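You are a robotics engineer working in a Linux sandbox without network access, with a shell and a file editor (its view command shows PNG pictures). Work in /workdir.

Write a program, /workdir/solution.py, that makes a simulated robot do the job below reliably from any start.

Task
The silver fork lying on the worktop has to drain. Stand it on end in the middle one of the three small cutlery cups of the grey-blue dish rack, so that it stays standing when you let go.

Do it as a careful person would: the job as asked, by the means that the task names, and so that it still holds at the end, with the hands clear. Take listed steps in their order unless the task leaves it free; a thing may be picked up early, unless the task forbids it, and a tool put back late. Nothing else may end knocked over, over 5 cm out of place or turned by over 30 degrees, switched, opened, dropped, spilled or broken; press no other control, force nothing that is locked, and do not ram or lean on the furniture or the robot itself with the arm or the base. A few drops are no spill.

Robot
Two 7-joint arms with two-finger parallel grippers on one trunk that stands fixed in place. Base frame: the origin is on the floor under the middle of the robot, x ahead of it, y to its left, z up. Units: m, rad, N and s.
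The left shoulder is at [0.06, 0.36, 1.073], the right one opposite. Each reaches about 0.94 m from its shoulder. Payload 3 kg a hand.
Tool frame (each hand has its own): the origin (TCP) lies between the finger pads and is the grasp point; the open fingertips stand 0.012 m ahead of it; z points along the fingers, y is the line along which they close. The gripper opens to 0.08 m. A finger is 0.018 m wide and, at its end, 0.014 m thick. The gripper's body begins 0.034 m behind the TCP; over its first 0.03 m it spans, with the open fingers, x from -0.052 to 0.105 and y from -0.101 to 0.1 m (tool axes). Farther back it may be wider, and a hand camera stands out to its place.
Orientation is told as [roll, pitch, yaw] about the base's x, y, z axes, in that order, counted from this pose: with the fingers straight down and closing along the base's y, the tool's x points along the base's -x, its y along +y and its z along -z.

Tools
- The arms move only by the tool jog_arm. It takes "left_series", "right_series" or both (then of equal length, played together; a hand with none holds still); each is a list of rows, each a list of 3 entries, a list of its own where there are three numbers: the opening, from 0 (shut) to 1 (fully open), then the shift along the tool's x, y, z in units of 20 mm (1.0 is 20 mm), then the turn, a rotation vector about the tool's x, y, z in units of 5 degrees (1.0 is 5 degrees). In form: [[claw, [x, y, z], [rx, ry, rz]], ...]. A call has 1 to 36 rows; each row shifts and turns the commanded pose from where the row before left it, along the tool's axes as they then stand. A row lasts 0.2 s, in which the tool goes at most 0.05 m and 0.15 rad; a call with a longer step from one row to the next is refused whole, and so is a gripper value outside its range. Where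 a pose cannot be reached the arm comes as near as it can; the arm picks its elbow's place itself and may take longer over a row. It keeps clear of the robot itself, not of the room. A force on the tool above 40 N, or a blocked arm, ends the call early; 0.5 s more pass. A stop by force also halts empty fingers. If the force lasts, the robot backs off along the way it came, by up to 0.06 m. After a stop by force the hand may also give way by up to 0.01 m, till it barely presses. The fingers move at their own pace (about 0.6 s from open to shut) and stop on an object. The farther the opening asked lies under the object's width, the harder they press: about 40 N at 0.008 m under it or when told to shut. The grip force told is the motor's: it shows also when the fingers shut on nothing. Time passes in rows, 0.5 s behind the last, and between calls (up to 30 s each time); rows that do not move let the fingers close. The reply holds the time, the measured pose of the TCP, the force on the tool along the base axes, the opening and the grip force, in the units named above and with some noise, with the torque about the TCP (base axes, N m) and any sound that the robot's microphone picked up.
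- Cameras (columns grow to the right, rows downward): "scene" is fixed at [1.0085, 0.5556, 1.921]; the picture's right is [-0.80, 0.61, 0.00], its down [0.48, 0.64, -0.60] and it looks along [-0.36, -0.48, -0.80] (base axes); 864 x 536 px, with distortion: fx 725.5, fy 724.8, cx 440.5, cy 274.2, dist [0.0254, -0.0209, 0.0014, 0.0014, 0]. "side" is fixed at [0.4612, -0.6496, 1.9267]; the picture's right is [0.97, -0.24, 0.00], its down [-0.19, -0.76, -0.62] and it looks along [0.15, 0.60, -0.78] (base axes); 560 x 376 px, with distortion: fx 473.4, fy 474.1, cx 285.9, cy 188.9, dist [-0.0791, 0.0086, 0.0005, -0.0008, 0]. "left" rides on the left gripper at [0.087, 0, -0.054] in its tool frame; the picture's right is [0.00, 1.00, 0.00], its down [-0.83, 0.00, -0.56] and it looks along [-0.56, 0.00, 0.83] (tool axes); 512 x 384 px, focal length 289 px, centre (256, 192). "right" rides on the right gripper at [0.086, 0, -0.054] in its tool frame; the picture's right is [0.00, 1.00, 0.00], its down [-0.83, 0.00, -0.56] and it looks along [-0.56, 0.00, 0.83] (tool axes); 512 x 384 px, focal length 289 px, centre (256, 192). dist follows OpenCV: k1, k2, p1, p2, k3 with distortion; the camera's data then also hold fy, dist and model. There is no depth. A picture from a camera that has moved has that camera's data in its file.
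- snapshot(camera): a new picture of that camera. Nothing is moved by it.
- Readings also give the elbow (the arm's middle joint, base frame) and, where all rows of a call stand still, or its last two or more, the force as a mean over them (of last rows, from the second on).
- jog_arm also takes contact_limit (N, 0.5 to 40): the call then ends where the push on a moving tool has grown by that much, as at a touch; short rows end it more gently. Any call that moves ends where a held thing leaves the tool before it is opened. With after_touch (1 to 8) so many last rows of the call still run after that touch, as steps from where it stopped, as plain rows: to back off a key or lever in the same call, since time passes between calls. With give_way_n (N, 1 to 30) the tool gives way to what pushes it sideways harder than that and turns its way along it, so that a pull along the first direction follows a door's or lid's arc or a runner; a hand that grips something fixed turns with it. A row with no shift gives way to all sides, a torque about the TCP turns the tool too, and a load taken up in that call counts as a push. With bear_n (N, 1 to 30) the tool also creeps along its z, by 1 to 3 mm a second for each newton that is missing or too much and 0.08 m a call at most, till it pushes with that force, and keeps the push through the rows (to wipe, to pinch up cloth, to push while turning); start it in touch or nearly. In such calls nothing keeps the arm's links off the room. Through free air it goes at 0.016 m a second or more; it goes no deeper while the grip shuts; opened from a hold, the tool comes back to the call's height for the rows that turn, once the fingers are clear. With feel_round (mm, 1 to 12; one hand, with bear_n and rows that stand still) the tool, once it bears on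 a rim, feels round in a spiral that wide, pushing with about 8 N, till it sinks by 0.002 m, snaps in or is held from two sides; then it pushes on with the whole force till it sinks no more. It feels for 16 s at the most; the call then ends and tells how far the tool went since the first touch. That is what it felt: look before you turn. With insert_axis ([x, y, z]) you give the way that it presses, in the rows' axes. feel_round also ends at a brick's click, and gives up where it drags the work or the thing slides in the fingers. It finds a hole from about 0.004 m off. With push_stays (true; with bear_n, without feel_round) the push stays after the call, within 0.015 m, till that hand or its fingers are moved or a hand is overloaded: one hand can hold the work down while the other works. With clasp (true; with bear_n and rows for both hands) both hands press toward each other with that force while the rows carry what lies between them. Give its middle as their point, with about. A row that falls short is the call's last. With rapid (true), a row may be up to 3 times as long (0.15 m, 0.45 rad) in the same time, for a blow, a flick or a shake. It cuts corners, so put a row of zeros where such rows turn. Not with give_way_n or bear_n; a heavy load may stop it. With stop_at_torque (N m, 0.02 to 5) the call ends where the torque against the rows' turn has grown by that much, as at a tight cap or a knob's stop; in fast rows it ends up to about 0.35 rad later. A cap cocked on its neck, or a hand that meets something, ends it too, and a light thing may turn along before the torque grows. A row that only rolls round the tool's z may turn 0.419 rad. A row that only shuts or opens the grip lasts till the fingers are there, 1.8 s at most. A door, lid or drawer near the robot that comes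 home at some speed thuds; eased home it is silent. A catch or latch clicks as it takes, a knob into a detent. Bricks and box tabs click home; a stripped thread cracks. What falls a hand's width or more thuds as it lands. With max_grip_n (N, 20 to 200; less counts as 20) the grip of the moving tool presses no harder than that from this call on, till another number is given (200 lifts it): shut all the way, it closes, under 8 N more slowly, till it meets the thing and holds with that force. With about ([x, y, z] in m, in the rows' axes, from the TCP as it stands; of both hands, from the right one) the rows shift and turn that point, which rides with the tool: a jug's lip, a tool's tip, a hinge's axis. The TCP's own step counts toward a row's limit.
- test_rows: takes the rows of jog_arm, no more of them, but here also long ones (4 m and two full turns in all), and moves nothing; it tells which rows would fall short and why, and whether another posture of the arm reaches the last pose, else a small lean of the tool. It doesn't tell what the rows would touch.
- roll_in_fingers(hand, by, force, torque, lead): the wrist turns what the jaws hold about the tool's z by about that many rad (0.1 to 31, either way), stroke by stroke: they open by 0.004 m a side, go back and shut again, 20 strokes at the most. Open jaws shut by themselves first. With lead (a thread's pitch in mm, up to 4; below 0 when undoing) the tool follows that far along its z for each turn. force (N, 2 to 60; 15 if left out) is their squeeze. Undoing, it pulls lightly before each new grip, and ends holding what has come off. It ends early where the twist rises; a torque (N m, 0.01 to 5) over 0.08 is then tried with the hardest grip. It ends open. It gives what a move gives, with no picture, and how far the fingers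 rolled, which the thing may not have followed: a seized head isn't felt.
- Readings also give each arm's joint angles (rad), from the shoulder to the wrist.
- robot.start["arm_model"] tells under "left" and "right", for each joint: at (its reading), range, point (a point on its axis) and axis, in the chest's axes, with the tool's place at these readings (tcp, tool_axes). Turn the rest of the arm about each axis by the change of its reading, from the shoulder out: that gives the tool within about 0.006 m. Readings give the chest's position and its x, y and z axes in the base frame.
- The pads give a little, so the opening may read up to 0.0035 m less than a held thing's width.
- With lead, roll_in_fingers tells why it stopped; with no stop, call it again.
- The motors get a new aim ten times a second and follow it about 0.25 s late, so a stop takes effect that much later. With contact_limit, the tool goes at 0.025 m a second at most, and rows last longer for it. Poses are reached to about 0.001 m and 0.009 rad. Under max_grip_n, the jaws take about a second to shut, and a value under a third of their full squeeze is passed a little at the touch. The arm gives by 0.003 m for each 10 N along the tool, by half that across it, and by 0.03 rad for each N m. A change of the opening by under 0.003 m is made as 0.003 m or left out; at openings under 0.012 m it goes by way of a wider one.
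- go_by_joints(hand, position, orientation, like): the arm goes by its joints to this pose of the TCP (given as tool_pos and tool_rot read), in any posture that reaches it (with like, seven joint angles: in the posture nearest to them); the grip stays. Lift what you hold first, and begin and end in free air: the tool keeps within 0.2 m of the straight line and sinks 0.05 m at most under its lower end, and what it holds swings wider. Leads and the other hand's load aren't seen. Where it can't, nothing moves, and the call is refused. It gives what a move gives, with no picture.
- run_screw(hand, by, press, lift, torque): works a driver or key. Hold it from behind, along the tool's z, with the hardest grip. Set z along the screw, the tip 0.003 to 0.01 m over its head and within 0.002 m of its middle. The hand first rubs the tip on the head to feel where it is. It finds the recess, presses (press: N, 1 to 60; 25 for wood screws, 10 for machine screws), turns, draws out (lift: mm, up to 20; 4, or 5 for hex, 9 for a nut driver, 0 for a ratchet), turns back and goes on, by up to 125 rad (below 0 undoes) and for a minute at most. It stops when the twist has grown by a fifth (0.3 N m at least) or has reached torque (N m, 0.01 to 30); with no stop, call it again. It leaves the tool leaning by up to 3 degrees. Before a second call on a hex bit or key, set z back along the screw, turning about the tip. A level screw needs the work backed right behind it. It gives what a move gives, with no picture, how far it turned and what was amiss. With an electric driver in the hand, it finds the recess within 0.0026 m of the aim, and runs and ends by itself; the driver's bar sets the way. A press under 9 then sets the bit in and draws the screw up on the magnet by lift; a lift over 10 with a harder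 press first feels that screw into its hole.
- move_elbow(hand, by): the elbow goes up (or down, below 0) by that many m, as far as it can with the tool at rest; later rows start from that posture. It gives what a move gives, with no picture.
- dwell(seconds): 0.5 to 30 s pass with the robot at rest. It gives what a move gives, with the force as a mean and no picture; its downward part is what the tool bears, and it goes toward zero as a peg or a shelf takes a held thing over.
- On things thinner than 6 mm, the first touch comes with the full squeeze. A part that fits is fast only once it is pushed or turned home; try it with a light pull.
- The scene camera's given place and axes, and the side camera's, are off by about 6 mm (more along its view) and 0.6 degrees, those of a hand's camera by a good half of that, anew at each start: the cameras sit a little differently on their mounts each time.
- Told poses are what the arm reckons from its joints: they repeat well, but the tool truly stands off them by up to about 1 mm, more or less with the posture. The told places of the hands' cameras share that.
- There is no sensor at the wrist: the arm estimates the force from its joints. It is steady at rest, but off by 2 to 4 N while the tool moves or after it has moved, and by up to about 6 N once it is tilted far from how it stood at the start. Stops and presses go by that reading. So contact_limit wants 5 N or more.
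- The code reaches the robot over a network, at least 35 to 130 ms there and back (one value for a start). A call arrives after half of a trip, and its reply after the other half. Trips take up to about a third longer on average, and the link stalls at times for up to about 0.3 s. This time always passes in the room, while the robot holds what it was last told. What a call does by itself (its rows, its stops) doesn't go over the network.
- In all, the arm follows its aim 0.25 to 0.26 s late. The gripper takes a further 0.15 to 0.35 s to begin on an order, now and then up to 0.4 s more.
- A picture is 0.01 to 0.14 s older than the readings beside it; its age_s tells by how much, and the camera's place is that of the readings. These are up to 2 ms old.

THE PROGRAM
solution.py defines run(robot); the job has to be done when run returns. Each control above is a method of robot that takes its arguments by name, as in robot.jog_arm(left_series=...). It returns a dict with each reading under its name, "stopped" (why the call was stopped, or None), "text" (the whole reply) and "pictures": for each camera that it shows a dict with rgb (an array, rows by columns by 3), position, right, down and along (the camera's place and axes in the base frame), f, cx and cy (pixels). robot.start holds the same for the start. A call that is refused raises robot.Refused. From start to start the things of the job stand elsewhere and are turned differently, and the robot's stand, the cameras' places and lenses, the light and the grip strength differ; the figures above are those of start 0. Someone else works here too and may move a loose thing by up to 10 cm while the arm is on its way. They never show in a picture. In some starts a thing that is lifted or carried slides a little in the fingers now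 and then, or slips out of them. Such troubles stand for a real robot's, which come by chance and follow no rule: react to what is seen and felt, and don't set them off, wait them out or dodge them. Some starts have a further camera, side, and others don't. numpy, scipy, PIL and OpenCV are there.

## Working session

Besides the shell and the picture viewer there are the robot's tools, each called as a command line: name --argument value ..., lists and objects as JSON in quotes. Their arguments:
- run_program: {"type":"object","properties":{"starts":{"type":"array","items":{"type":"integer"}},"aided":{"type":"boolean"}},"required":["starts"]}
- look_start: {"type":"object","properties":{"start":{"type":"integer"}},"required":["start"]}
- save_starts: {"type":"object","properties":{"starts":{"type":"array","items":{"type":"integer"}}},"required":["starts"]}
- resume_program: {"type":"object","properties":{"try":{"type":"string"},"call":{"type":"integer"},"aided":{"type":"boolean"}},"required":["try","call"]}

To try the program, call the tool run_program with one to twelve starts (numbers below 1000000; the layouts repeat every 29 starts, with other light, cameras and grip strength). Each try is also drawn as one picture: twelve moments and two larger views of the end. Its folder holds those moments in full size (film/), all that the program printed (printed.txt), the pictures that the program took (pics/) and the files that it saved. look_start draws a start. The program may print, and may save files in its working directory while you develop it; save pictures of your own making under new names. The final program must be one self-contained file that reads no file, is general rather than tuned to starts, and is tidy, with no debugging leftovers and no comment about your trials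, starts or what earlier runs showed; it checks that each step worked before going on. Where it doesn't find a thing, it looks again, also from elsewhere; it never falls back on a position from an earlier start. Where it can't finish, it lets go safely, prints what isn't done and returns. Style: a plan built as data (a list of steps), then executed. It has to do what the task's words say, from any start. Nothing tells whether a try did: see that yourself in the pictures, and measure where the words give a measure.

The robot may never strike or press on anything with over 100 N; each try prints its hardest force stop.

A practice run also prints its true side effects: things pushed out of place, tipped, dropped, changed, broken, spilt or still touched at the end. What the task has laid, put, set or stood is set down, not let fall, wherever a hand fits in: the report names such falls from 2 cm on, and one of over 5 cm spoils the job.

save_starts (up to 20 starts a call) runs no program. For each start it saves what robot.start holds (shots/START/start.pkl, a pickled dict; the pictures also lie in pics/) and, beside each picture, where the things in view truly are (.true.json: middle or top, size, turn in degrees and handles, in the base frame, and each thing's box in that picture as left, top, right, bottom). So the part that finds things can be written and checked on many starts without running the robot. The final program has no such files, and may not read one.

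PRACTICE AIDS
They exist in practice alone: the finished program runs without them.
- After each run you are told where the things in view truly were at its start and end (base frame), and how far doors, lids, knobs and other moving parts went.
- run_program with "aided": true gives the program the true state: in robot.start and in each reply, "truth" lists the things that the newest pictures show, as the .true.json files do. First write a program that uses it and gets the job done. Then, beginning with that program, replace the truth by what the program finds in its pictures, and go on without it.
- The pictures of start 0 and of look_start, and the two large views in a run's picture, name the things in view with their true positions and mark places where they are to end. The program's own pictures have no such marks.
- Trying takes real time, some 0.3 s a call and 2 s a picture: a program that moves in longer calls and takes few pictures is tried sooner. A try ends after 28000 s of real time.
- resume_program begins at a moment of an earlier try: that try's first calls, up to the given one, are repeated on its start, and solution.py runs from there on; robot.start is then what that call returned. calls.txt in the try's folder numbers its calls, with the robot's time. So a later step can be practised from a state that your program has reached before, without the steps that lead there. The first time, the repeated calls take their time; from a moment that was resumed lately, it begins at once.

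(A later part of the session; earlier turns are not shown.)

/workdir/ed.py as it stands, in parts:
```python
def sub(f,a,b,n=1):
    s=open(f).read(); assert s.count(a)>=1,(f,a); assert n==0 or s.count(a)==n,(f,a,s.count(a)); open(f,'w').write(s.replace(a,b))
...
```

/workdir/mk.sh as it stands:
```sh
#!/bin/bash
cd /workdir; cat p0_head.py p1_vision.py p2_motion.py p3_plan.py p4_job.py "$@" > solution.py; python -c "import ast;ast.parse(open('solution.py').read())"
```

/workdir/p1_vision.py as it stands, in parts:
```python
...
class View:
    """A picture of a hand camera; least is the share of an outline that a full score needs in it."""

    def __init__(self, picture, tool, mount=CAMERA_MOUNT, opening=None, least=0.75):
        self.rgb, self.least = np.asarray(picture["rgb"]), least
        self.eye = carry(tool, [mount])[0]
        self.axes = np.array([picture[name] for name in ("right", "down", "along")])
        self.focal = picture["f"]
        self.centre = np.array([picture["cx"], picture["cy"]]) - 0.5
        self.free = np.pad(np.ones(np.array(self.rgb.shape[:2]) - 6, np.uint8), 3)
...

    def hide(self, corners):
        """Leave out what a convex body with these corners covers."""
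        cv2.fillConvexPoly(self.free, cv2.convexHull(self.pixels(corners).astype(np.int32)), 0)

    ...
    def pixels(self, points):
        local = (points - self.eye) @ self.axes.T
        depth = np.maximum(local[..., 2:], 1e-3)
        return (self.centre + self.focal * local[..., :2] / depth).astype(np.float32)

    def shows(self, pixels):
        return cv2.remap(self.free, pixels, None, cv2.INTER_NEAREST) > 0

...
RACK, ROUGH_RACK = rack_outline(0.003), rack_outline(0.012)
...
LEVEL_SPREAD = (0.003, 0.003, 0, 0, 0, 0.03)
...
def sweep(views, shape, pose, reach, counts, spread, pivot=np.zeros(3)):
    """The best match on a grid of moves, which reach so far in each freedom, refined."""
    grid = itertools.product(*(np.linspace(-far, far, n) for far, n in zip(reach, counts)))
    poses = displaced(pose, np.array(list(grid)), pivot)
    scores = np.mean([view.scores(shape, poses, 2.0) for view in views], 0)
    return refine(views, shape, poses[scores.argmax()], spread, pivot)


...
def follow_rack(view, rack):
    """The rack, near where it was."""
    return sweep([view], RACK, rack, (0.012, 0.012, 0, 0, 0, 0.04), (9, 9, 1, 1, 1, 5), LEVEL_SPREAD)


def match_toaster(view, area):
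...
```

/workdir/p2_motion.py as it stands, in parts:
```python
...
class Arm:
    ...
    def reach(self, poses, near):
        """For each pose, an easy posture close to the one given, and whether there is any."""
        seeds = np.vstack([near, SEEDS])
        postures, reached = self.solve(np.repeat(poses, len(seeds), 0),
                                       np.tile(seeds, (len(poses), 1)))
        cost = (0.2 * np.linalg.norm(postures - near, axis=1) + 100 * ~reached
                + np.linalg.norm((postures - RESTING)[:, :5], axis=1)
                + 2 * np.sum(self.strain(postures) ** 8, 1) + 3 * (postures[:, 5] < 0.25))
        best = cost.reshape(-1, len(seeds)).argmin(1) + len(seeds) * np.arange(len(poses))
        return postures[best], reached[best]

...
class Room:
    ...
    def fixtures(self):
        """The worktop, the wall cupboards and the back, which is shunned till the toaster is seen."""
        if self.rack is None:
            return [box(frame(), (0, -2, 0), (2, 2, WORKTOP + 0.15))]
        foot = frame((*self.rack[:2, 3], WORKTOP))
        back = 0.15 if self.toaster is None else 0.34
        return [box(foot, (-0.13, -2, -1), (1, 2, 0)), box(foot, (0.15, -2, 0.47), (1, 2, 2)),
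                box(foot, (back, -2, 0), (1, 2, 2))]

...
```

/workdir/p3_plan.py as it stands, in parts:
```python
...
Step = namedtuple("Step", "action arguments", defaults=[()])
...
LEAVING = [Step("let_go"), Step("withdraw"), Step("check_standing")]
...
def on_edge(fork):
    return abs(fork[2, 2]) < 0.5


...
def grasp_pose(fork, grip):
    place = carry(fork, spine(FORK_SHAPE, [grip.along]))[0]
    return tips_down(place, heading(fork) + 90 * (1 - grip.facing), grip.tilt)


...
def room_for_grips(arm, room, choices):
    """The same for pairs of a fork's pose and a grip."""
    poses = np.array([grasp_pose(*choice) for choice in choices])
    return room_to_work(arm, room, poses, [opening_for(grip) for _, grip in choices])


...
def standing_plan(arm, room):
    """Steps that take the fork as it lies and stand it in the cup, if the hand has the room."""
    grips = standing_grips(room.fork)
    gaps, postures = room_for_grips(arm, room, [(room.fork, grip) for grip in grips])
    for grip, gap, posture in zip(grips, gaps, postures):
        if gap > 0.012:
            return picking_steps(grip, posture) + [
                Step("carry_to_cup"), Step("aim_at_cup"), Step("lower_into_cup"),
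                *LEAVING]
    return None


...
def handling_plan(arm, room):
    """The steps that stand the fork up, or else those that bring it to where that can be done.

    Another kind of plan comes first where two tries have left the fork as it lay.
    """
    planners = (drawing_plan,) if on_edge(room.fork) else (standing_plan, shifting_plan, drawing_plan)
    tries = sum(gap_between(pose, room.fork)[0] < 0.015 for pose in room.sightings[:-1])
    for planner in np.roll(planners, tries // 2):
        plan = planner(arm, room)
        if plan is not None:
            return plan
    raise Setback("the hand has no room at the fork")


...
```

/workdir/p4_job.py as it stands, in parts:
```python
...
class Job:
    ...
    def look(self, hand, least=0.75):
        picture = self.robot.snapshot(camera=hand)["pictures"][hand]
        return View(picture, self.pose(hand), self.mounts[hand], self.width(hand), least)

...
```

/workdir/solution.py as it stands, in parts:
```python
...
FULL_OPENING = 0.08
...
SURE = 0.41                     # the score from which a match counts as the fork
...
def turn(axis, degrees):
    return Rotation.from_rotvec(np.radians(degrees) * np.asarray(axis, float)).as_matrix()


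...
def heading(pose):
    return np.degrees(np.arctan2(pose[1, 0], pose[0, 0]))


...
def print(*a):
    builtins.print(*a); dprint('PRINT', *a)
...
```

```bash
cd /workdir && cat p4_job.py
```

```text
# ---------------------------------------------------------------- doing

def camera_over(place, bearing, dip):
    """The tool's pose that has its camera at a place, looking along a bearing and dip down."""
    axes = turn(Z, bearing) @ turn(Y, dip - 56) @ FINGERS_DOWN
    return frame(np.asarray(place) - axes @ CAMERA_MOUNT, axes)


class Job:
    """The robot, what it knows, and the actions that steps can name."""

    def __init__(self, robot):
        self.robot, self.readings = robot, robot.start
        self.arms = {hand: Arm(robot.start, hand) for hand in HANDS}
        self.mounts = {hand: camera_mount(robot.start["pictures"][hand], self.pose(hand))
                       for hand in HANDS}
        self.room = Room()
        self.opening = FULL_OPENING
        self.grip = None            # the grip for which the fingers were last shut
        self.in_hand = None         # the fork's pose in the tool frame, while it is held
        self.upright = None         # the pose that it is to have in the cup, once it is over it
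        self.done = False

    def execute(self, plan):
        for action, arguments in plan:
            getattr(self, action)(*arguments)

    # Readings and plain moves.

    def pose(self, hand="right"):
        axes = Rotation.from_euler("xyz", self.readings[hand + "_tool_rot"]).as_matrix()
        return frame(self.readings[hand + "_tool_pos"], axes @ FINGERS_DOWN)

    def posture(self, hand="right"):
        return np.array(self.readings[hand + "_joint angles"])

    def width(self, hand="right"):
        return self.readings[hand + "_gripper_width"]

    def command(self, control, **arguments):
        """Make a call, see that the fork is still held, and tell whether the call was stopped."""
        try:
            self.readings = control(**arguments)
        except self.robot.Refused as refusal:
            raise Setback(f"a move was refused ({refusal})") from None
        if self.in_hand is not None and self.width() < EMPTY:
            self.in_hand = None
            raise Setback("the fork slipped out of the fingers")
        return bool(self.readings["stopped"])

    def slide(self, goal, stride=0.025, **guards):
        """Move the right tool in a straight line; tell whether something stopped it."""
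        way = np.linalg.inv(self.pose()) @ goal
        twist = Rotation.from_matrix(way[:3, :3]).as_rotvec()
        count = max(np.linalg.norm(way[:3, 3]) / stride, np.linalg.norm(twist) / 0.08)
        count = min(int(count) + 1, 36)
        rows = [[self.opening / FULL_OPENING,
                 (Rotation.from_rotvec(-twist * k / count).apply(way[:3, 3]) / count / 0.02).tolist(),
                 (np.degrees(twist) / count / 5).tolist()] for k in range(count)]
        return self.command(self.robot.jog_arm, right_series=rows, **guards)

    def open_to(self, opening):
        self.opening = opening
        self.command(self.robot.jog_arm,
                     right_series=[[opening / FULL_OPENING, [0, 0, 0], [0, 0, 0]]] * 3)

    def rise(self, height):
        self.slide(shifted(self.pose(), height * Z), 0.015)

    def lift_clear(self):
        """Go straight up till the fingers and their load are well over the worktop or the rack."""
        tips = placed(self.tips(), self.pose())
        level = WORKTOP + (HOVER if self.upright is None else RACK_HEIGHT + 0.025)
        missing = level - (tips[:, 2] - tips[:, 3]).min()
        if missing > 0.005:
            self.rise(missing)
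        self.upright = None

    def tips(self, hand="right"):
        fingers = finger_balls(self.width(hand))
        loaded = hand == "right" and self.in_hand is not None
        return np.vstack([fingers, fork_balls(self.in_hand)]) if loaded else fingers

    def travel(self, hand, posture, rises=RISES):
        arm = self.arms[hand]
        route = find_route(arm, self.room, self.posture(hand), posture, self.tips(hand), rises)
        if route is None:
            raise Setback("there is no free way for the arm")
        for stop, pose in zip(route, arm.forward(route)[0]):
            angles = Rotation.from_matrix(pose[:3, :3] @ FINGERS_DOWN).as_euler("xyz")
            self.command(self.robot.go_by_joints, hand=hand, position=pose[:3, 3].tolist(),
                         orientation=angles.tolist(), like=stop.tolist())
            if gap_between(self.pose(hand), pose)[0] > 0.02:
                raise Setback("the arm did not get where it was sent")

    def move_to(self, hand, pose, margin=0.0):
        arm = self.arms[hand]
        postures, reached = arm.reach(pose[None], self.posture(hand))
        if not reached[0] or self.room.gaps(arm, postures, self.tips(hand))[0] < margin:
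            raise Setback("a pose is out of reach")
        self.travel(hand, postures[0])

    def look(self, hand, least=0.75):
        picture = self.robot.snapshot(camera=hand)["pictures"][hand]
        return View(picture, self.pose(hand), self.mounts[hand], self.width(hand), least)

    def views(self, hand, origin, looks, least=0.75):
        """Go from look to look, as far as they can be reached, and yield what the camera sees."""
        for offset, bearing, dip in looks:
            try:
                self.move_to(hand, camera_over(origin[:3, 3] + offset, bearing, dip), 0.015)
            except Setback:
                continue
            yield self.look(hand, least)

    # Finding things.

    def track_rack(self):
        """Tell whether the left camera shows the rack where it was, or very near."""
        match = follow_rack(self.look("left", 0.5), self.room.rack)
        return match.score > 0.38 and gap_between(match.pose, self.room.rack)[0] < 0.008

    def find_rack(self):
        """Find the rack with the left camera, which then keeps watch on the middle cup."""
        if self.room.rack is not None and self.track_rack():
            return
        for view in self.views("left", frame(), RACK_LOOKS):
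            match = match_rack(view)
            if match.score > 0.55:
                self.room.rack = match.pose
                offset, bearing, dip = CUP_LOOKS[0]
                self.move_to("left", camera_over(match.pose[:3, 3] + offset, bearing, dip))
                return
        raise Setback("the dish rack was not found")

    def find_toaster(self):
        looks = TOASTER_LOOKS if self.room.toaster is None else ()
        for view in self.views("right", self.room.rack, looks):
            match = match_toaster(view, self.room.area(TOASTER_AREA))
            if match.score > 0.6:
                self.room.toaster = match.pose
                return

    def seek_fork(self, view, area):
        """The best match of the fork; on edge it is only sought with the spoon left out."""
        view = view.without(self.room.things())
        match = match_fork(view, area, FLAT)
        if match.score >= SURE or self.room.spoon is None:
            return match
        score, pose = match_fork(view, area, ON_EDGE)
        return Match(0.8 * score, pose) if 0.8 * score >= SURE else match

    def look_closer(self, fork):
        """A second opinion on a match, from its side, where the fork's arch shows."""
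        looks = [(turn(Z, bearing) @ offset, bearing, 62)
                 for offset in ((-0.09, 0, 0.18), (-0.12, 0, 0.25))
                 for bearing in (0, 30, -30, 60, -60, 85, -85)
                 if abs(np.sin(np.radians(bearing - heading(fork.pose)))) > 0.7]
        for view in self.views("right", fork.pose, looks):
            return self.seek_fork(view, np.repeat(fork.pose[:2, 3], 2) + (-0.1, 0.1, -0.1, 0.1))
        return fork

    def find_cutlery(self):
        area = self.room.area(CUTLERY_AREA)
        for view in self.views("right", self.room.rack, FORK_LOOKS):
            fork = self.seek_fork(view, area)
            _, across, up = carry(np.linalg.inv(footing(fork.pose)), [view.eye])[0]
            plain = fork.score >= SURE and face_up(fork.pose) and abs(across) > 0.2 * up
            if fork.score > 0.2 and not plain:
                fork = self.look_closer(fork)
            if fork.score >= SURE:
                self.room.fork = fork.pose
                self.room.sightings.append(fork.pose)
                place = box(fork.pose, (-0.1, -0.015, 0), (0.1, 0.015, 0.02))
                spoon = match_spoon(view.without([place]), area)
                if spoon.score > 0.4:
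                    self.room.spoon = spoon.pose
                return
        raise Setback("the fork was not found on the worktop")

    def track_fork(self):
        """See that the fork still lies where it did, and take its pose more exactly."""
        view = self.look("right", 0.3)
        if view.share(FORK, self.room.fork) > 0.25:
            match = follow_lying(view, self.room.fork)
            distance, angle = gap_between(match.pose, self.room.fork)
            if match.score < 0.45 or distance > 0.012 or angle > 8:
                raise Setback("the fork is no longer where it lay")
            self.room.fork = match.pose

    # Taking the fork and laying it down.

    def close_in(self, grip, height):
        self.track_fork()
        self.stroke(shifted(grasp_pose(self.room.fork, grip), height * Z))

    def stroke(self, goal):
        if self.slide(goal, contact_limit=8):
            raise Setback("the hand met something on its way")

    def feel_for_worktop(self):
        """Touch the worktop with the open fingers, and back off till they can shut freely."""
        here = self.pose()
        level = fingertip_level(here[:3, :3])
        probe = shifted(here, (level - 0.004 - here[2, 3]) * Z)
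        stopped = self.slide(probe, 0.001, contact_limit=5)
        if self.pose()[2, 3] > level + 0.0025:
            raise Setback("the fingers came down on something")
        give = 0 if stopped else self.pose()[2, 3] - probe[2, 3]
        self.rise(give + 0.002)

    def take_hold(self, grip):
        self.track_fork()
        self.grip = grip
        self.open_to(0)
        if abs(self.width() - 2 * half_width(FORK_SHAPE, grip.along)) > 0.005:
            raise Setback("the fingers did not close on the fork")
        self.in_hand = np.linalg.inv(self.pose()) @ self.room.fork
        self.in_hand[1, 3] = 0

    def check_hold(self):
        """See how the fork sits in the fingers now."""
        view = self.look("right", 0.3)
        if view.share(FORK, self.pose() @ self.in_hand) > 0.25:
            match = follow_held(view, self.pose(), self.in_hand)
            if match.score < 0.45:
                raise Setback("the fork is not seen in the fingers")
            self.in_hand = np.linalg.inv(self.pose()) @ match.pose

    def press_on(self, *touch):
        self.track_fork()
        goal = pressing_pose(self.room.fork, *touch)
        self.stroke(shifted(goal, 0.006 * Z))
        if not self.slide(shifted(goal, -0.0045 * Z), 0.001, contact_limit=5):
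            raise Setback("the fingers did not meet the fork")
        self.slide(shifted(self.pose(), -0.002 * Z))

    def draw(self, way):
        if self.slide(shifted(self.pose(), way), 0.005, contact_limit=12):
            raise Setback("the fork caught as it was drawn along")

    def carry_back(self):
        grasp = grasp_pose(self.room.fork, self.grip)
        sag = WORKTOP - fork_balls(grasp @ self.in_hand)[:, 2].min()
        self.move_to("right", shifted(grasp, (LIFT + max(0, sag)) * Z))

    def lay_down(self):
        here = self.pose()
        goal = shifted(here, (fingertip_level(here[:3, :3]) + 0.0015 - here[2, 3]) * Z)
        self.slide(goal, 0.004, contact_limit=6)

    def let_go(self):
        self.in_hand = None
        if self.grip is not None:
            self.open_to(opening_for(self.grip) + 0.006 * (self.upright is not None))
            self.grip = None

    # Standing it in the cup.

    def over_cup(self):
        return shifted(standing_pose(self.room.rack, self.in_hand), (CUP_DEPTH + 0.025) * Z)

    def carry_to_cup(self):
        self.move_to("right", self.over_cup())

    def aim_at_cup(self):
        self.upright = standing_pose(self.room.rack, self.in_hand) @ self.in_hand
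        if not self.track_rack():
            raise Setback("the rack is no longer where it stood")
        self.check_hold()
        hand = placed(np.vstack([HAND_BALLS, finger_balls(0.03)]),
                      standing_pose(self.room.rack, self.in_hand))
        if clearance(hand, self.room.things() + self.room.fixtures()) < 0.003:
            raise Setback("the fork sits badly in the fingers")
        self.slide(self.over_cup())
        distance, angle = gap_between(self.pose(), self.over_cup())
        if distance > 0.005 or angle > 4:
            raise Setback("the fork could not be held upright over the cup")

    def lower_into_cup(self):
        for height, stride, limit in ((0.06, 0.005, 6), (0.008, 0.005, 6), (-0.004, 0.001, 5)):
            goal = standing_pose(self.room.rack, self.in_hand)
            if self.slide(shifted(goal, height * Z), stride, contact_limit=limit):
                break
        if self.pose()[2, 3] > goal[2, 3] + 0.015:
            raise Setback("the fork caught before it reached the cup's floor")

    def withdraw(self):
        self.slide(self.pose() @ frame(-0.09 * Z), 0.015)

    def check_standing(self):
        upright, self.upright = self.upright, None
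        near = self.look("right")
        for view in self.views("left", self.room.rack, CUP_LOOKS):
            if match_standing([near, view], upright).score > 0.45:
                self.done = True
                return
        raise Setback("the fork is not seen standing in the cup")

    def clear(self):
        self.execute(clearing_plan(self.in_hand is not None, self.upright is not None))


def run(robot):
    job = Job(robot)
    for remaining in range(ROUNDS, -1, -1):
        try:
            job.clear()
            if remaining and not job.done:
                job.execute(SURVEY)
                job.execute(handling_plan(job.arms["right"], job.room))
        except Setback as setback:
            print(f"Setback: {setback}.")
        if job.done:
            print("The fork stands in the middle cup.")
            return
    print("Not done: the fork does not stand in the middle cup.")
```

```bash
cd /workdir && cat ed.py && cat > e90.py <<'EOF'
from ed import sub
sub('p3_plan.py', '''    poses = np.array([grasp_pose(*choice) for choice in choices])
    return''', '''    poses = np.reshape([grasp_pose(*choice) for choice in choices], (-1, 4, 4))
    return''')
sub('p3_plan.py', '''    planners = (drawing_plan,) if on_edge(room.fork) else (standing_plan, shifting_plan, drawing_plan)
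''', '''    planners = [drawing_plan]
    if not on_edge(room.fork):
        planners = [standing_plan, shifting_plan] + planners
''')
sub('p3_plan.py', '''                Step("carry_to_cup"), Step("aim_at_cup"), Step("lower_into_cup"),
                *LEAVING]''', '''                Step("carry_to_cup"), Step("aim_at_cup"), Step("lower_into_cup"), *LEAVING]''')
sub('p1_vision.py', '''    return sweep([view], RACK, rack, (0.012, 0.012, 0, 0, 0, 0.04), (9, 9, 1, 1, 1, 5), LEVEL_SPREAD)
''', '''    return sweep([view], RACK, rack, (0.012, 0.012, 0, 0, 0, 0.04), (9, 9, 1, 1, 1, 5),
                 LEVEL_SPREAD)
''')
sub('p1_vision.py', '''"""A picture of a hand camera; least is the share of an outline that a full score needs in it."""''',
 '''"""A hand camera's picture; least is the share of an outline that a full score needs in it."""''')
sub('p1_vision.py', '''    def hide(self, corners):
        """Leave out what a convex body with these corners covers."""
        cv2.fillConvexPoly(self.free, cv2.convexHull(self.pixels(corners).astype(np.int32)), 0)''',
'''    def hide(self, points):
        """Leave out what a convex body with these corners covers."""
        cv2.fillConvexPoly(self.free, cv2.convexHull(self.pixels(points).astype(np.int32)), 0)''')
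sub('p2_motion.py', '''"""The worktop, the wall cupboards and the back, which is shunned till the toaster is seen."""''',
 '''"""The worktop, the wall cupboards and the back, which is shunned till it has been seen."""''')
sub('p2_motion.py', '''        best = cost.reshape(-1, len(seeds)).argmin(1) + len(seeds) * np.arange(len(poses))
        return postures[best], reached[best]''', '''        chosen = cost.reshape(-1, len(seeds)).argmin(1) + len(seeds) * np.arange(len(poses))
        return postures[chosen], reached[chosen]''')
sub('p4_job.py', '''        rows = [[self.opening / FULL_OPENING,
                 (Rotation.from_rotvec(-twist * k / count).apply(way[:3, 3]) / count / 0.02).tolist(),
                 (np.degrees(twist) / count / 5).tolist()] for k in range(count)]
''', '''        shifts = Rotation.from_rotvec(np.outer(np.arange(count) / count, -twist)).apply(way[:3, 3])
        rows = [[self.opening / FULL_OPENING, (shift / count / 0.02).tolist(),
                 (np.degrees(twist) / count / 5).tolist()] for shift in shifts]
''')
sub('p4_job.py', '''        """A second opinion on a match, from its side, where the fork's arch shows."""
        looks = [(turn(Z, bearing) @ offset, bearing, 62)
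                 for offset in ((-0.09, 0, 0.18), (-0.12, 0, 0.25))
                 for bearing in (0, 30, -30, 60, -60, 85, -85)
                 if abs(np.sin(np.radians(bearing - heading(fork.pose)))) > 0.7]
''', '''        """A second opinion on a match, if possible from its side, where the fork's arch shows."""
        looks = [(turn(Z, bearing) @ offset, bearing, 62)
                 for offset in ((-0.09, 0, 0.18), (-0.12, 0, 0.25))
                 for bearing in (0, 30, -30, 60, -60, 85, -85)]
        aside = [look for look in looks
                 if abs(np.sin(np.radians(look[1] - heading(fork.pose)))) > 0.7]
        looks = aside if fork.score >= SURE else aside + looks
''')
EOF
python e90.py && ./mk.sh && awk 'length>100{print FILENAME": "FNR": "length}' solution.py; python -m pyflakes solution.py 2>&1 | head; python - <<'EOF'
import re,ast
src=open('/workdir/solution.py').read()
t=ast.parse(src)
names=[]
for n in ast.walk(t):
    if isinstance(n,(ast.FunctionDef,ast.ClassDef)): names.append(n.name)
for n in t.body:
    if isinstance(n,ast.Assign):
        for x in ast.walk(n.targets[0]):
            if isinstance(x,ast.Name): names.append(x.id)
for n in names:
    if len(re.findall(r'\b'+n+r'\b',src))<2: print('unused',n)
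print(re.findall(r'(?i).*\b(trial|start \d|run \d|debug|todo).*',src))
EOF
```

```text
def sub(f,a,b,n=1):
    s=open(f).read(); assert s.count(a)>=1,(f,a); assert n==0 or s.count(a)==n,(f,a,s.count(a)); open(f,'w').write(s.replace(a,b))
def between(f,a,b,new):
    s=open(f).read(); i=s.index(a); j=s.index(b,i) if b else len(s); open(f,'w').write(s[:i]+new+s[j:])
python3.13: No module named pyflakes
[]
```

```bash
cd /workdir && cat dev_log.py; cat dv.sh; cat ev.py; cat fw.py
```

```text
# ======== development hooks
import pickle, time
LOG = []
import builtins
_DEV = open('dev.txt', 'w')
def dprint(*a):
    builtins.print(*a, file=_DEV); _DEV.flush()
def print(*a):
    builtins.print(*a); dprint('PRINT', *a)
def _fork(r):
    return next((t for t in r.get('truth', []) if t['name'] == 'fork'), None)
_cmd, _look, _run = Job.command, Job.look, run
_J = []
def _execute(self, plan):
    _J[:] = [self]
    for action, arguments in plan:
        self.action = action
        dprint('STEP', action, [np.round(a, 2).tolist() if isinstance(a, np.ndarray) and a.ndim == 1 else a for a in arguments if not (isinstance(a, np.ndarray) and a.ndim > 1)])
        getattr(self, action)(*arguments)
def _command(self, control, **kw):
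    try:
        return _cmd(self, control, **kw)
    finally:
        r = self.readings; h = kw.get('hand', 'right')
        if 'camera' not in kw:
            dprint('   t=%.1f' % r['t'], 'go' if 'like' in kw else 'jog', h[0], r[h + '_tool_pos'], r[h + '_tool_rot'], 'q', np.round(r[h + '_joint angles'], 2).tolist(), 'dq %.2f' % np.abs(np.array(kw['like']) - r[h + '_joint angles']).max() if 'like' in kw else '', 'F', r[h + '_wrist_force'], 'w', r[h + '_gripper_width'], r['stopped'] or '', [k for k in ('sound',) if k in r and r[k]] and r['sound'] or '')
def _look2(self, hand, least=0.75):
    r = self.robot.snapshot(camera=hand); pic = r['pictures'][hand]; v = View(pic, self.pose(hand), self.mounts[hand], self.width(hand), least)
    self.truth = r.get('truth', [])
    LOG.append(dict(hand=hand, action=getattr(self, 'action', ''), picture=pic, tool=self.pose(hand), width=self.width(hand), mount=self.mounts[hand], truth=self.truth, right=self.pose(), right_width=self.width(), in_hand=self.in_hand, upright=self.upright, least=least, room=dict(vars(self.room))))
    f = _fork(r)
    dprint('   look', len(LOG) - 1, 't=%.1f' % r.get('t', -1), hand, f and {k: f[k] for k in f if k in ('centre', 'yaw', 'tilt', 'foot_top_z')})
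    return v
Job.execute, Job.command, Job.look = _execute, _command, _look2
def _wrap(name):
    fn = globals()[name]
    def w(*a, **k):
        m = fn(*a, **k); j = _J[0]; P = m.pose; txt = ''
        f = next((t for t in getattr(j, 'truth', []) if t['name'] == 'fork'), None)
        if name in ('match_fork', 'follow_lying') and f:
            d = np.linalg.inv(frame((*f['centre'][:2], .9), turn(Z, f['yaw']))) @ P
            txt = 'err %.1f %.1f %.1f' % (d[0, 3] * 1e3, d[1, 3] * 1e3, heading(d))
        if name == 'follow_lying': txt += ' share %.2f' % a[0].share(FORK, a[1])
        if name == 'follow_held':
            txt = 'moved %.1f mm %.1f deg share %.2f' % (*(np.array(gap_between(P, a[1] @ a[2])) * (1e3, 1)), a[0].share(FORK, P))
        if name == 'follow_rack': txt = 'moved %.1f mm %.1f deg' % (*(np.array(gap_between(P, a[1])) * (1e3, 1)),)
        if name == 'match_standing': txt = 'lean %.0f' % np.degrees(np.arccos(abs(P[2, 0])))
        dprint('      M', name, '%.2f' % m.score, np.round(P[:3, 3], 4).tolist(), '%.1f' % heading(P), 'DOWN' if name in ('match_fork', 'follow_lying') and P[2, 2] < 0 else '', txt)
        return m
    globals()[name] = w
for _n in ('match_rack', 'follow_rack', 'match_toaster', 'match_spoon', 'match_fork', 'follow_lying', 'follow_held', 'match_standing'): _wrap(_n)
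def run(robot):
    try:
        _run(robot)
    finally:
        pickle.dump(LOG, open('log.pkl', 'wb'))
#!/bin/bash
# short view of a run's log
grep -v '^   t=' /workdir/runs/$1/dev.txt | sed "s/np.float64//g; s/'centre': //; s/'foot_top_z'/z/" | cut -c1-${2:-150}
import sys,glob,re,pickle,numpy as np
for d in sorted(glob.glob(f'runs/{sys.argv[1]}*')):
    L=open(d+'/dev.txt').read().split('\n');print('==',d[5:]);last='';tl=0;t=0;step='';pos=''
    for i,l in enumerate(L):
        m=re.match(r'   t=([\d.]+) \w+ (\w) (\[.*?\])',l)
        if m: t=float(m[1]);pos=m[3]
        if l.startswith('STEP'): step=l.split()[1]
        if l.startswith('STEP rise'): tl=t
        if l.startswith('STEP close_in') and '0.02]' in l: print('   grip',l[19:].split(')')[0],'at',last)
        if l.startswith('STEP stroke') and 'track' in prev: print('   nudge at',last)
        if l.startswith('STEP'): prev=l
        m=re.match(r"   look \d+ \S+ \w+ \{'centre': (\[.*?\]), 'yaw': (\S+), 'tilt': (\d+)",l)
        if m: last=f'{m[1]} {m[2]} tilt {m[3]}'
        if l.startswith('PRINT'): print('  ',l[6:],f'[{step}; {t-tl:.1f}s after lift; tcp {pos}]' if 'slip' in l else f'[{step}]')
    S={}
    for l in L:
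        m=re.match(r'      M (\w+) (\S+)',l)
        if m: S.setdefault(m[1],[]).append(float(m[2]))
    print('     ',' | '.join(k.replace('match_','').replace('follow_','f.')+' '+' '.join('%.2f'%x for x in sorted(v)[:3]) for k,v in S.items()))
import glob,re,sys,numpy as np
for d in sorted(glob.glob(f'runs/{sys.argv[1]}*/dev.txt')):
    L=open(d).read().split('\n')
    for i,l in enumerate(L):
        if l.startswith('STEP feel'):
            o=[]
            g=next(x for x in L[i:] if x.startswith(('STEP take_hold','PRINT')));m=re.search(r'tilt=(-?\d+)',g)
            if not m: print(d,g);continue
            t=np.radians(abs(int(m[1])));lv=.9+.012*np.cos(t)+.009*np.sin(t)
            for x in L[i-1:i+9]:
                m=re.match(r'   t=\S+ jog r (\[.*?\]).*F (\[.*?\]) w (\S+)',x)
                if m: o.append('%5.1f F%5.1f %s'%((eval(m[1])[2]-lv)*1e3,eval(m[2])[2],'S' if 'stopped' in x else ' '))
            print(d[5:-8],'%2.0f'%np.degrees(t),' | '.join(o[:4]))
```

```bash
cd /workdir && ./mk.sh dev_log.py && grep -c truth solution.py
```

```text
4
```

run_program --starts '[112,113,114,115,116,117,118,119,120,121,122,123]' --aided true

```text
start 112: the program ran to its end; ended at 91 s after 51 calls; force stops 0; side effects: none; picture: runs/022_start112/film.png
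truly, at the start (base frame, m): fork middle [0.607, -0.187, 0.911], turned -71.0 degrees; second cutlery cup top [0.648, 0.126, 0.903], turned -90.0 degrees; spoon middle [0.67, -0.35, 0.909], turned 0.0 degrees; waste knob middle [0.649, 0.451, 0.91], turned to 70.0 degrees (shut 0.0, open 70.0); toaster middle [0.882, -0.395, 0.993], turned -90.0 degrees; dish rack middle [0.854, 0.131, 0.943], turned -90.0 degrees
truly, at the end (base frame, m): fork middle [0.668, 0.132, 0.996], turned -174.0 degrees; second cutlery cup top [0.648, 0.126, 0.903], turned -90.0 degrees; dish rack middle [0.854, 0.131, 0.943], turned -90.0 degrees; waste knob middle [0.649, 0.451, 0.91], turned to 70.0 degrees (shut 0.0, open 70.0)
truly, parts that move: waste knob turns from 0 (shut) to 70 (open) degrees: 70 at the start, 70 to 70 on the way, 70 at the end; right pan cupboard door turns from 0 (shut) to 88 (open) degrees: 0 at the start, 0 to 0 on the way, 0 at the end
Setback: the fork is no longer where it lay.
The fork stands in the middle cup.

start 113: the program ran to its end; ended at 107 s after 61 calls; force stops 0; side effects: none; picture: runs/022_start113/film.png
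truly, at the start (base frame, m): fork middle [0.7, -0.151, 0.911], turned -64.0 degrees; second cutlery cup top [0.698, 0.126, 0.903], turned -90.0 degrees; spoon middle [0.72, -0.35, 0.909], turned 0.0 degrees; waste knob middle [0.699, 0.451, 0.91], turned to 70.0 degrees (shut 0.0, open 70.0)
truly, at the end (base frame, m): fork middle [0.718, 0.132, 0.996], turned -173.0 degrees; dish rack middle [0.904, 0.131, 0.943], turned -90.0 degrees; waste knob middle [0.699, 0.451, 0.91], turned to 70.0 degrees (shut 0.0, open 70.0)
truly, parts that move: waste knob turns from 0 (shut) to 70 (open) degrees: 70 at the start, 70 to 70 on the way, 70 at the end; toaster lever slides from 0 (shut) to 56 (open) mm: -0 at the start, -0 to -0 on the way, -0 at the end
The fork stands in the middle cup.

start 114: the program ran to its end; ended at 192 s after 105 calls; force stops 0; side effects: none; picture: runs/022_start114/film.png
truly, at the start (base frame, m): fork middle [0.741, -0.17, 0.911], turned 71.0 degrees; second cutlery cup top [0.648, 0.176, 0.903], turned -90.0 degrees; spoon middle [0.67, -0.3, 0.909], turned 0.0 degrees; dish rack middle [0.854, 0.181, 0.943], turned -90.0 degrees; waste knob middle [0.649, 0.501, 0.91], turned to 70.0 degrees (shut 0.0, open 70.0); toaster middle [0.882, -0.345, 0.993], turned -90.0 degrees; toaster lever middle [0.882, -0.397, 1.011], slid to -0.0 (shut 0.0, open 0.056)
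truly, at the end (base frame, m): fork middle [0.668, 0.175, 0.996], turned -180.0 degrees; second cutlery cup top [0.648, 0.176, 0.903], turned -90.0 degrees; dish rack middle [0.854, 0.181, 0.943], turned -90.0 degrees
truly, parts that move: waste knob turns from 0 (shut) to 70 (open) degrees: 70 at the start, 70 to 70 on the way, 70 at the end; toaster lever slides from 0 (shut) to 56 (open) mm: -0 at the start, -0 to -0 on the way, -0 at the end; browning dial turns from 0 (shut) to 240 (open) degrees: 60 at the start, 60 to 60 on the way, 60 at the end
Setback: the fork is no longer where it lay.
Setback: the fork slipped out of the fingers.
The fork stands in the middle cup.

start 115: the program ran to its end; ended at 63 s after 38 calls; force stops 0; side effects: none; picture: runs/022_start115/film.png
truly, at the start (base frame, m): fork middle [0.664, -0.124, 0.911], turned 89.0 degrees; second cutlery cup top [0.698, 0.176, 0.903], turned -90.0 degrees; waste knob middle [0.699, 0.501, 0.91], turned to 70.0 degrees (shut 0.0, open 70.0); spoon middle [0.72, -0.3, 0.909], turned 0.0 degrees; dish rack middle [0.904, 0.181, 0.943], turned -90.0 degrees
truly, at the end (base frame, m): fork middle [0.718, 0.18, 0.996], turned -177.0 degrees; dish rack middle [0.904, 0.181, 0.943], turned -90.0 degrees; waste knob middle [0.699, 0.501, 0.91], turned to 70.0 degrees (shut 0.0, open 70.0)
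truly, parts that move: waste knob turns from 0 (shut) to 70 (open) degrees: 70 at the start, 70 to 70 on the way, 70 at the end; right pan cupboard door turns from 0 (shut) to 88 (open) degrees: 0 at the start, 0 to 0 on the way, 0 at the end
The fork stands in the middle cup.

start 116: the program ran to its end; ended at 61 s after 38 calls; force stops 0; side effects: none; picture: runs/022_start116/film.png
truly, at the start (base frame, m): fork middle [0.714, -0.128, 0.911], turned 91.0 degrees; second cutlery cup top [0.748, 0.176, 0.903], turned -90.0 degrees; waste knob middle [0.749, 0.501, 0.91], turned to 70.0 degrees (shut 0.0, open 70.0); dish rack middle [0.954, 0.181, 0.943], turned -90.0 degrees; spoon middle [0.77, -0.3, 0.909], turned 0.0 degrees
truly, at the end (base frame, m): fork middle [0.768, 0.177, 0.996], turned -180.0 degrees; second cutlery cup top [0.748, 0.176, 0.903], turned -90.0 degrees; dish rack middle [0.954, 0.181, 0.943], turned -90.0 degrees
truly, parts that move: waste knob turns from 0 (shut) to 70 (open) degrees: 70 at the start, 70 to 70 on the way, 70 at the end; toaster lever slides from 0 (shut) to 56 (open) mm: -0 at the start, -0 to -0 on the way, -0 at the end; browning dial turns from 0 (shut) to 240 (open) degrees: 60 at the start, 60 to 60 on the way, 60 at the end; right pan cupboard door turns from 0 (shut) to 88 (open) degrees: 0 at the start, 0 to 0 on the way, 0 at the end
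The fork stands in the middle cup.

start 117: the program ran to its end; ended at 75 s after 44 calls; force stops 0; side effects: none; picture: runs/022_start117/film.png
truly, at the start (base frame, m): fork middle [0.611, -0.04, 0.911], turned 124.0 degrees; second cutlery cup top [0.648, 0.226, 0.903], turned -90.0 degrees; spoon middle [0.67, -0.25, 0.909], turned 0.0 degrees; waste knob middle [0.649, 0.551, 0.91], turned to 70.0 degrees (shut 0.0, open 70.0); toaster middle [0.882, -0.295, 0.993], turned -90.0 degrees; toaster lever middle [0.882, -0.347, 1.011], slid to -0.0 (shut 0.0, open 0.056); dish rack middle [0.854, 0.231, 0.943], turned -90.0 degrees
truly, at the end (base frame, m): fork middle [0.668, 0.228, 0.996], turned -171.0 degrees; second cutlery cup top [0.648, 0.226, 0.903], turned -90.0 degrees; dish rack middle [0.854, 0.231, 0.943], turned -90.0 degrees; waste knob middle [0.649, 0.551, 0.91], turned to 70.0 degrees (shut 0.0, open 70.0)
truly, parts that move: waste knob turns from 0 (shut) to 70 (open) degrees: 70 at the start, 70 to 70 on the way, 70 at the end; toaster lever slides from 0 (shut) to 56 (open) mm: -0 at the start, -0 to -0 on the way, -0 at the end; right pan cupboard door turns from 0 (shut) to 88 (open) degrees: 0 at the start, 0 to 0 on the way, 0 at the end
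Setback: the fork is no longer where it lay.
The fork stands in the middle cup.

start 118: the program ran to its end; ended at 59 s after 37 calls; force stops 0; side effects: none; picture: runs/022_start118/film.png
truly, at the start (base frame, m): fork middle [0.666, -0.216, 0.911], turned 176.0 degrees; second cutlery cup top [0.698, 0.176, 0.903], turned -90.0 degrees; dish rack middle [0.904, 0.181, 0.943], turned -90.0 degrees; waste knob middle [0.699, 0.501, 0.91], turned to 70.0 degrees (shut 0.0, open 70.0); spoon middle [0.72, -0.3, 0.909], turned 0.0 degrees
truly, at the end (base frame, m): fork middle [0.718, 0.18, 0.996], turned -174.0 degrees; second cutlery cup top [0.698, 0.176, 0.903], turned -90.0 degrees; dish rack middle [0.904, 0.181, 0.943], turned -90.0 degrees
truly, parts that move: waste knob turns from 0 (shut) to 70 (open) degrees: 70 at the start, 70 to 70 on the way, 70 at the end; toaster lever slides from 0 (shut) to 56 (open) mm: -0 at the start, -0 to -0 on the way, -0 at the end; browning dial turns from 0 (shut) to 240 (open) degrees: 60 at the start, 60 to 60 on the way, 60 at the end; right pan cupboard door turns from 0 (shut) to 88 (open) degrees: 0 at the start, 0 to 0 on the way, 0 at the end
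The fork stands in the middle cup.

start 119: the program ran to its end; ended at 112 s after 59 calls; force stops 0; side effects: none; picture: runs/022_start119/film.png
truly, at the start (base frame, m): fork middle [0.661, 0.009, 0.911], turned -12.0 degrees; second cutlery cup top [0.648, 0.226, 0.903], turned -90.0 degrees; waste knob middle [0.649, 0.551, 0.91], turned to 70.0 degrees (shut 0.0, open 70.0); spoon middle [0.67, -0.25, 0.909], turned 0.0 degrees; dish rack middle [0.854, 0.231, 0.943], turned -90.0 degrees
truly, at the end (base frame, m): fork middle [0.668, 0.227, 0.996], turned -175.0 degrees; second cutlery cup top [0.648, 0.226, 0.903], turned -90.0 degrees; dish rack middle [0.854, 0.231, 0.943], turned -90.0 degrees; waste knob middle [0.649, 0.551, 0.91], turned to 70.0 degrees (shut 0.0, open 70.0)
truly, parts that move: waste knob turns from 0 (shut) to 70 (open) degrees: 70 at the start, 70 to 70 on the way, 70 at the end
The fork stands in the middle cup.

start 120: the program ran to its end; ended at 61 s after 37 calls; force stops 0; side effects: none; picture: runs/022_start120/film.png
truly, at the start (base frame, m): fork middle [0.704, -0.139, 0.911], turned 103.0 degrees; second cutlery cup top [0.698, 0.176, 0.903], turned -90.0 degrees; spoon middle [0.72, -0.3, 0.909], turned 0.0 degrees; waste knob middle [0.699, 0.501, 0.91], turned to 70.0 degrees (shut 0.0, open 70.0)
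truly, at the end (base frame, m): fork middle [0.718, 0.181, 0.996], turned -175.0 degrees; second cutlery cup top [0.698, 0.176, 0.903], turned -90.0 degrees; dish rack middle [0.904, 0.181, 0.943], turned -90.0 degrees; waste knob middle [0.699, 0.501, 0.91], turned to 70.0 degrees (shut 0.0, open 70.0)
truly, parts that move: waste knob turns from 0 (shut) to 70 (open) degrees: 70 at the start, 70 to 70 on the way, 70 at the end; toaster lever slides from 0 (shut) to 56 (open) mm: -0 at the start, -0 to -0 on the way, -0 at the end; right pan cupboard door turns from 0 (shut) to 88 (open) degrees: 0 at the start, 0 to 0 on the way, 0 at the end
The fork stands in the middle cup.

start 121: the program ran to its end; ended at 149 s after 82 calls; force stops 0; side effects: none; picture: runs/022_start121/film.png
truly, at the start (base frame, m): fork middle [0.773, -0.094, 0.911], turned -67.0 degrees; spoon middle [0.67, -0.3, 0.909], turned 0.0 degrees; dish rack middle [0.854, 0.181, 0.943], turned -90.0 degrees; toaster middle [0.882, -0.345, 0.993], turned -90.0 degrees; waste knob middle [0.649, 0.501, 0.91], turned to 70.0 degrees (shut 0.0, open 70.0); toaster lever middle [0.882, -0.397, 1.011], slid to -0.0 (shut 0.0, open 0.056)
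truly, at the end (base frame, m): fork middle [0.668, 0.179, 0.996], turned -170.0 degrees; dish rack middle [0.854, 0.181, 0.943], turned -90.0 degrees
truly, parts that move: waste knob turns from 0 (shut) to 70 (open) degrees: 70 at the start, 70 to 70 on the way, 70 at the end; toaster lever slides from 0 (shut) to 56 (open) mm: -0 at the start, -0 to -0 on the way, -0 at the end; browning dial turns from 0 (shut) to 240 (open) degrees: 60 at the start, 60 to 60 on the way, 60 at the end
Setback: the fork slipped out of the fingers.
The fork stands in the middle cup.

start 122: the program ran to its end; ended at 68 s after 41 calls; force stops 0; side effects: none; picture: runs/022_start122/film.png
truly, at the start (base frame, m): fork middle [0.868, -0.122, 0.911], turned -14.0 degrees; second cutlery cup top [0.748, 0.176, 0.903], turned -90.0 degrees; spoon middle [0.77, -0.3, 0.909], turned 0.0 degrees; waste knob middle [0.749, 0.501, 0.91], turned to 70.0 degrees (shut 0.0, open 70.0)
truly, at the end (base frame, m): fork middle [0.768, 0.179, 0.996], turned -174.0 degrees; dish rack middle [0.954, 0.181, 0.943], turned -90.0 degrees; waste knob middle [0.749, 0.501, 0.91], turned to 70.0 degrees (shut 0.0, open 70.0)
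truly, parts that move: waste knob turns from 0 (shut) to 70 (open) degrees: 70 at the start, 70 to 70 on the way, 70 at the end; toaster lever slides from 0 (shut) to 56 (open) mm: -0 at the start, -0 to -0 on the way, -0 at the end
The fork stands in the middle cup.

start 123: the program ran to its end; ended at 152 s after 83 calls; force stops 0; side effects: none; picture: runs/022_start123/film.png
truly, at the start (base frame, m): fork middle [0.8, -0.073, 0.911], turned 41.0 degrees; second cutlery cup top [0.698, 0.176, 0.903], turned -90.0 degrees; spoon middle [0.72, -0.3, 0.909], turned 0.0 degrees; toaster middle [0.932, -0.345, 0.993], turned -90.0 degrees; toaster lever middle [0.932, -0.397, 1.011], slid to -0.0 (shut 0.0, open 0.056); waste knob middle [0.699, 0.501, 0.91], turned to 70.0 degrees (shut 0.0, open 70.0); dish rack middle [0.904, 0.181, 0.943], turned -90.0 degrees
truly, at the end (base frame, m): fork middle [0.718, 0.181, 0.996], turned -174.0 degrees; dish rack middle [0.904, 0.181, 0.943], turned -90.0 degrees; waste knob middle [0.699, 0.501, 0.91], turned to 70.0 degrees (shut 0.0, open 70.0)
truly, parts that move: toaster lever slides from 0 (shut) to 56 (open) mm: -0 at the start, -0 to -0 on the way, -0 at the end; waste knob turns from 0 (shut) to 70 (open) degrees: 70 at the start, 70 to 70 on the way, 70 at the end
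Setback: the fork is no longer where it lay.
Setback: the fork slipped out of the fingers.
The fork stands in the middle cup.
```

```bash
cd /workdir && python fw.py 022; python ev.py 022
```

```text
022_start112 30   6.6 F -1.0   |   0.2 F  1.3 S |   2.7 F -0.1   |   2.4 F -0.1  
022_start113 15   5.9 F -0.5   |  -0.4 F  0.0 S |   1.8 F -2.2   |   1.7 F -2.0  
022_start113 30   5.4 F  1.2   |  -0.3 F  1.0 S |   1.8 F -1.0   |   1.7 F -1.0  
022_start114 15   5.8 F -2.2   |   0.5 F -2.3 S |   2.8 F -2.7   |   2.6 F -2.6  
022_start114 15   6.3 F -0.4   |   0.5 F -0.6 S |   2.9 F -1.2   |   2.6 F -1.2  
022_start114 30   5.9 F -1.3   |   0.4 F -1.2 S |   2.6 F -1.7   |   2.3 F -1.7  
022_start115 30   5.5 F  0.2   |  -0.3 F  1.8 S |   1.8 F -0.1   |   1.6 F -0.1  
022_start116 30   5.4 F -0.3   |   0.3 F  0.4 S |   1.7 F -0.5   |   1.7 F -0.4  
022_start117 30   6.5 F  1.7   |   0.2 F  1.5 S |   1.7 F  1.4   |   1.7 F  1.2  
022_start118 25   5.5 F  1.7   |   0.3 F  1.4 S |   2.4 F  0.6   |   2.3 F  0.6  
022_start119 30   6.9 F -1.2   |   0.4 F -1.1 S |   2.6 F -1.5   |   2.4 F -1.5  
022_start120 30   5.9 F -2.4   |   0.1 F -1.6 S |   2.6 F -2.6   |   2.3 F -2.6  
022_start121 15   6.1 F  0.8   |   0.9 F  1.0 S |   3.1 F -0.1   |   2.9 F -0.2  
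022_start121 15   5.6 F  0.4   |   0.9 F  1.4 S |   2.8 F  0.1   |   2.8 F  0.2  
022_start121 30   6.2 F -0.2   |   0.6 F  1.4 S |   3.2 F  0.5   |   3.0 F  0.4  
022_start122 30   6.3 F  2.8   |   0.0 F  2.1 S |   2.3 F  1.1   |   2.0 F  1.2  
022_start123 30   4.9 F -0.1   |  -0.1 F -0.1 S |   1.8 F -0.5   |   1.7 F -0.2  
022_start123 30   5.1 F  1.1   |  -0.2 F  1.9 S |   1.7 F  0.3   |   1.8 F  0.3  
== 022_start112
   grip (along=-0.03, facing=1, tilt=30 at [0.607, -0.187, 0.911] -71.0 tilt 0
   Setback: the fork is no longer where it lay. [close_in]
   grip (along=-0.03, facing=1, tilt=30 at [0.662, -0.241, 0.911] -70.0 tilt 0
   The fork stands in the middle cup. [check_standing]
      rack 0.75 | toaster 0.83 | fork 0.54 0.58 | spoon 0.52 0.54 | f.lying 0.10 0.81 0.82 | f.rack 0.64 0.68 | f.held 0.74 0.91 | standing 0.74
== 022_start113
   grip (along=-0.02, facing=1, tilt=15 at [0.7, -0.151, 0.911] -64.0 tilt 0
   grip (along=-0.03, facing=1, tilt=30 at [0.718, -0.171, 0.911] -63.0 tilt 0
   The fork stands in the middle cup. [check_standing]
      rack 0.73 | toaster 0.83 | fork 0.59 0.61 | spoon 0.54 0.56 | f.lying 0.79 0.82 0.83 | f.held 0.78 0.87 0.90 | f.rack 0.55 0.58 | standing 0.72
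== 022_start114
   grip (along=0.08, facing=1, tilt=15 at [0.741, -0.17, 0.911] 71.0 tilt 0
   Setback: the fork is no longer where it lay. [close_in]
   grip (along=0.08, facing=-1, tilt=-15 at [0.8, -0.122, 0.911] 68.0 tilt 0
   Setback: the fork slipped out of the fingers. [rise; 1.3s after lift; tcp [0.8296, -0.0474, 0.9512]]
   grip (along=0.08, facing=-1, tilt=-15 at [0.799, -0.121, 0.911] 68.0 tilt 0
   grip (along=-0.03, facing=1, tilt=30 at [0.669, -0.124, 0.911] 88.0 tilt 0
   The fork stands in the middle cup. [check_standing]
      rack 0.75 | toaster 0.89 | fork 0.39 0.41 0.44 | spoon 0.58 0.60 0.62 | f.lying 0.04 0.76 0.80 | f.rack 0.62 0.65 0.66 | f.held 0.76 0.79 0.91 | standing 0.66
== 022_start115
   grip (along=-0.03, facing=1, tilt=30 at [0.664, -0.124, 0.911] 89.0 tilt 0
   The fork stands in the middle cup. [check_standing]
      rack 0.79 | toaster 0.86 | fork 0.61 | spoon 0.57 | f.lying 0.84 0.85 0.87 | f.held 0.81 0.91 | f.rack 0.60 | standing 0.72
== 022_start116
   grip (along=-0.03, facing=1, tilt=30 at [0.714, -0.128, 0.911] 91.0 tilt 0
   The fork stands in the middle cup. [check_standing]
      rack 0.77 | toaster 0.77 | fork 0.56 | spoon 0.57 | f.lying 0.81 0.83 0.83 | f.held 0.71 0.86 | f.rack 0.57 | standing 0.59
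== 022_start117
   grip (along=-0.03, facing=1, tilt=30 at [0.611, -0.04, 0.911] 124.0 tilt 0
   Setback: the fork is no longer where it lay. [close_in]
   grip (along=-0.03, facing=1, tilt=30 at [0.627, -0.094, 0.911] 125.0 tilt 0
   The fork stands in the middle cup. [check_standing]
      rack 0.63 | toaster 0.82 | fork 0.53 0.55 | spoon 0.55 0.56 | f.lying 0.35 0.79 0.81 | f.rack 0.51 0.53 | f.held 0.78 0.87 | standing 0.68
== 022_start118
   grip (along=-0.03, facing=1, tilt=25 at [0.666, -0.216, 0.911] 176.0 tilt 0
   The fork stands in the middle cup. [check_standing]
      rack 0.78 | toaster 0.89 | fork 0.60 | spoon 0.60 | f.lying 0.82 0.84 0.91 | f.held 0.77 0.90 | f.rack 0.62 | standing 0.81
== 022_start119
   grip (along=-0.03, facing=1, tilt=30 at [0.681, -0.081, 0.911] 9.0 tilt 0
   The fork stands in the middle cup. [check_standing]
      rack 0.78 | toaster 0.87 | fork 0.49 0.51 0.61 | spoon 0.57 0.58 | f.lying 0.80 0.81 0.83 | f.rack 0.66 0.70 | f.held 0.82 0.89 | standing 0.75
== 022_start120
   grip (along=-0.03, facing=1, tilt=30 at [0.704, -0.139, 0.911] 103.0 tilt 0
   The fork stands in the middle cup. [check_standing]
      rack 0.74 | toaster 0.88 | fork 0.61 | spoon 0.62 | f.lying 0.83 0.83 0.86 | f.held 0.84 0.89 | f.rack 0.55 | standing 0.68
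== 022_start121
   grip (along=-0.02, facing=1, tilt=15 at [0.773, -0.094, 0.911] -67.0 tilt 0
   Setback: the fork slipped out of the fingers. [travel; 4.6s after lift; tcp [0.6896, -0.097, 0.9512]]
   grip (along=-0.02, facing=1, tilt=15 at [0.714, -0.103, 0.911] -61.0 tilt 0
   grip (along=-0.03, facing=1, tilt=30 at [0.667, -0.153, 0.911] -62.0 tilt 0
   The fork stands in the middle cup. [check_standing]
      rack 0.65 | toaster 0.89 | fork 0.57 0.59 0.66 | spoon 0.62 0.63 0.64 | f.lying 0.83 0.84 0.85 | f.held 0.78 0.91 0.92 | f.rack 0.52 0.54 0.55 | standing 0.71
== 022_start122
   grip (along=-0.03, facing=1, tilt=30 at [0.868, -0.122, 0.911] -14.0 tilt 0
   The fork stands in the middle cup. [check_standing]
      rack 0.81 | toaster 0.91 | fork 0.50 | spoon 0.65 | f.lying 0.84 0.85 0.86 | f.held 0.76 0.90 | f.rack 0.62 | standing 0.73
== 022_start123
   grip (along=-0.03, facing=1, tilt=30 at [0.8, -0.073, 0.911] 41.0 tilt 0
   Setback: the fork is no longer where it lay. [close_in]
   grip (along=-0.03, facing=1, tilt=30 at [0.703, -0.069, 0.911] 44.0 tilt 0
   Setback: the fork slipped out of the fingers. [rise; 1.3s after lift; tcp [0.6802, -0.0909, 0.9513]]
   grip (along=-0.03, facing=1, tilt=30 at [0.7, -0.072, 0.911] 44.0 tilt 0
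   The fork stands in the middle cup. [check_standing]
      rack 0.72 | toaster 0.87 | fork 0.47 0.57 0.59 | spoon 0.60 0.60 0.60 | f.lying 0.02 0.81 0.82 | f.rack 0.54 0.57 0.58 | f.held 0.77 0.86 | standing 0.72
```

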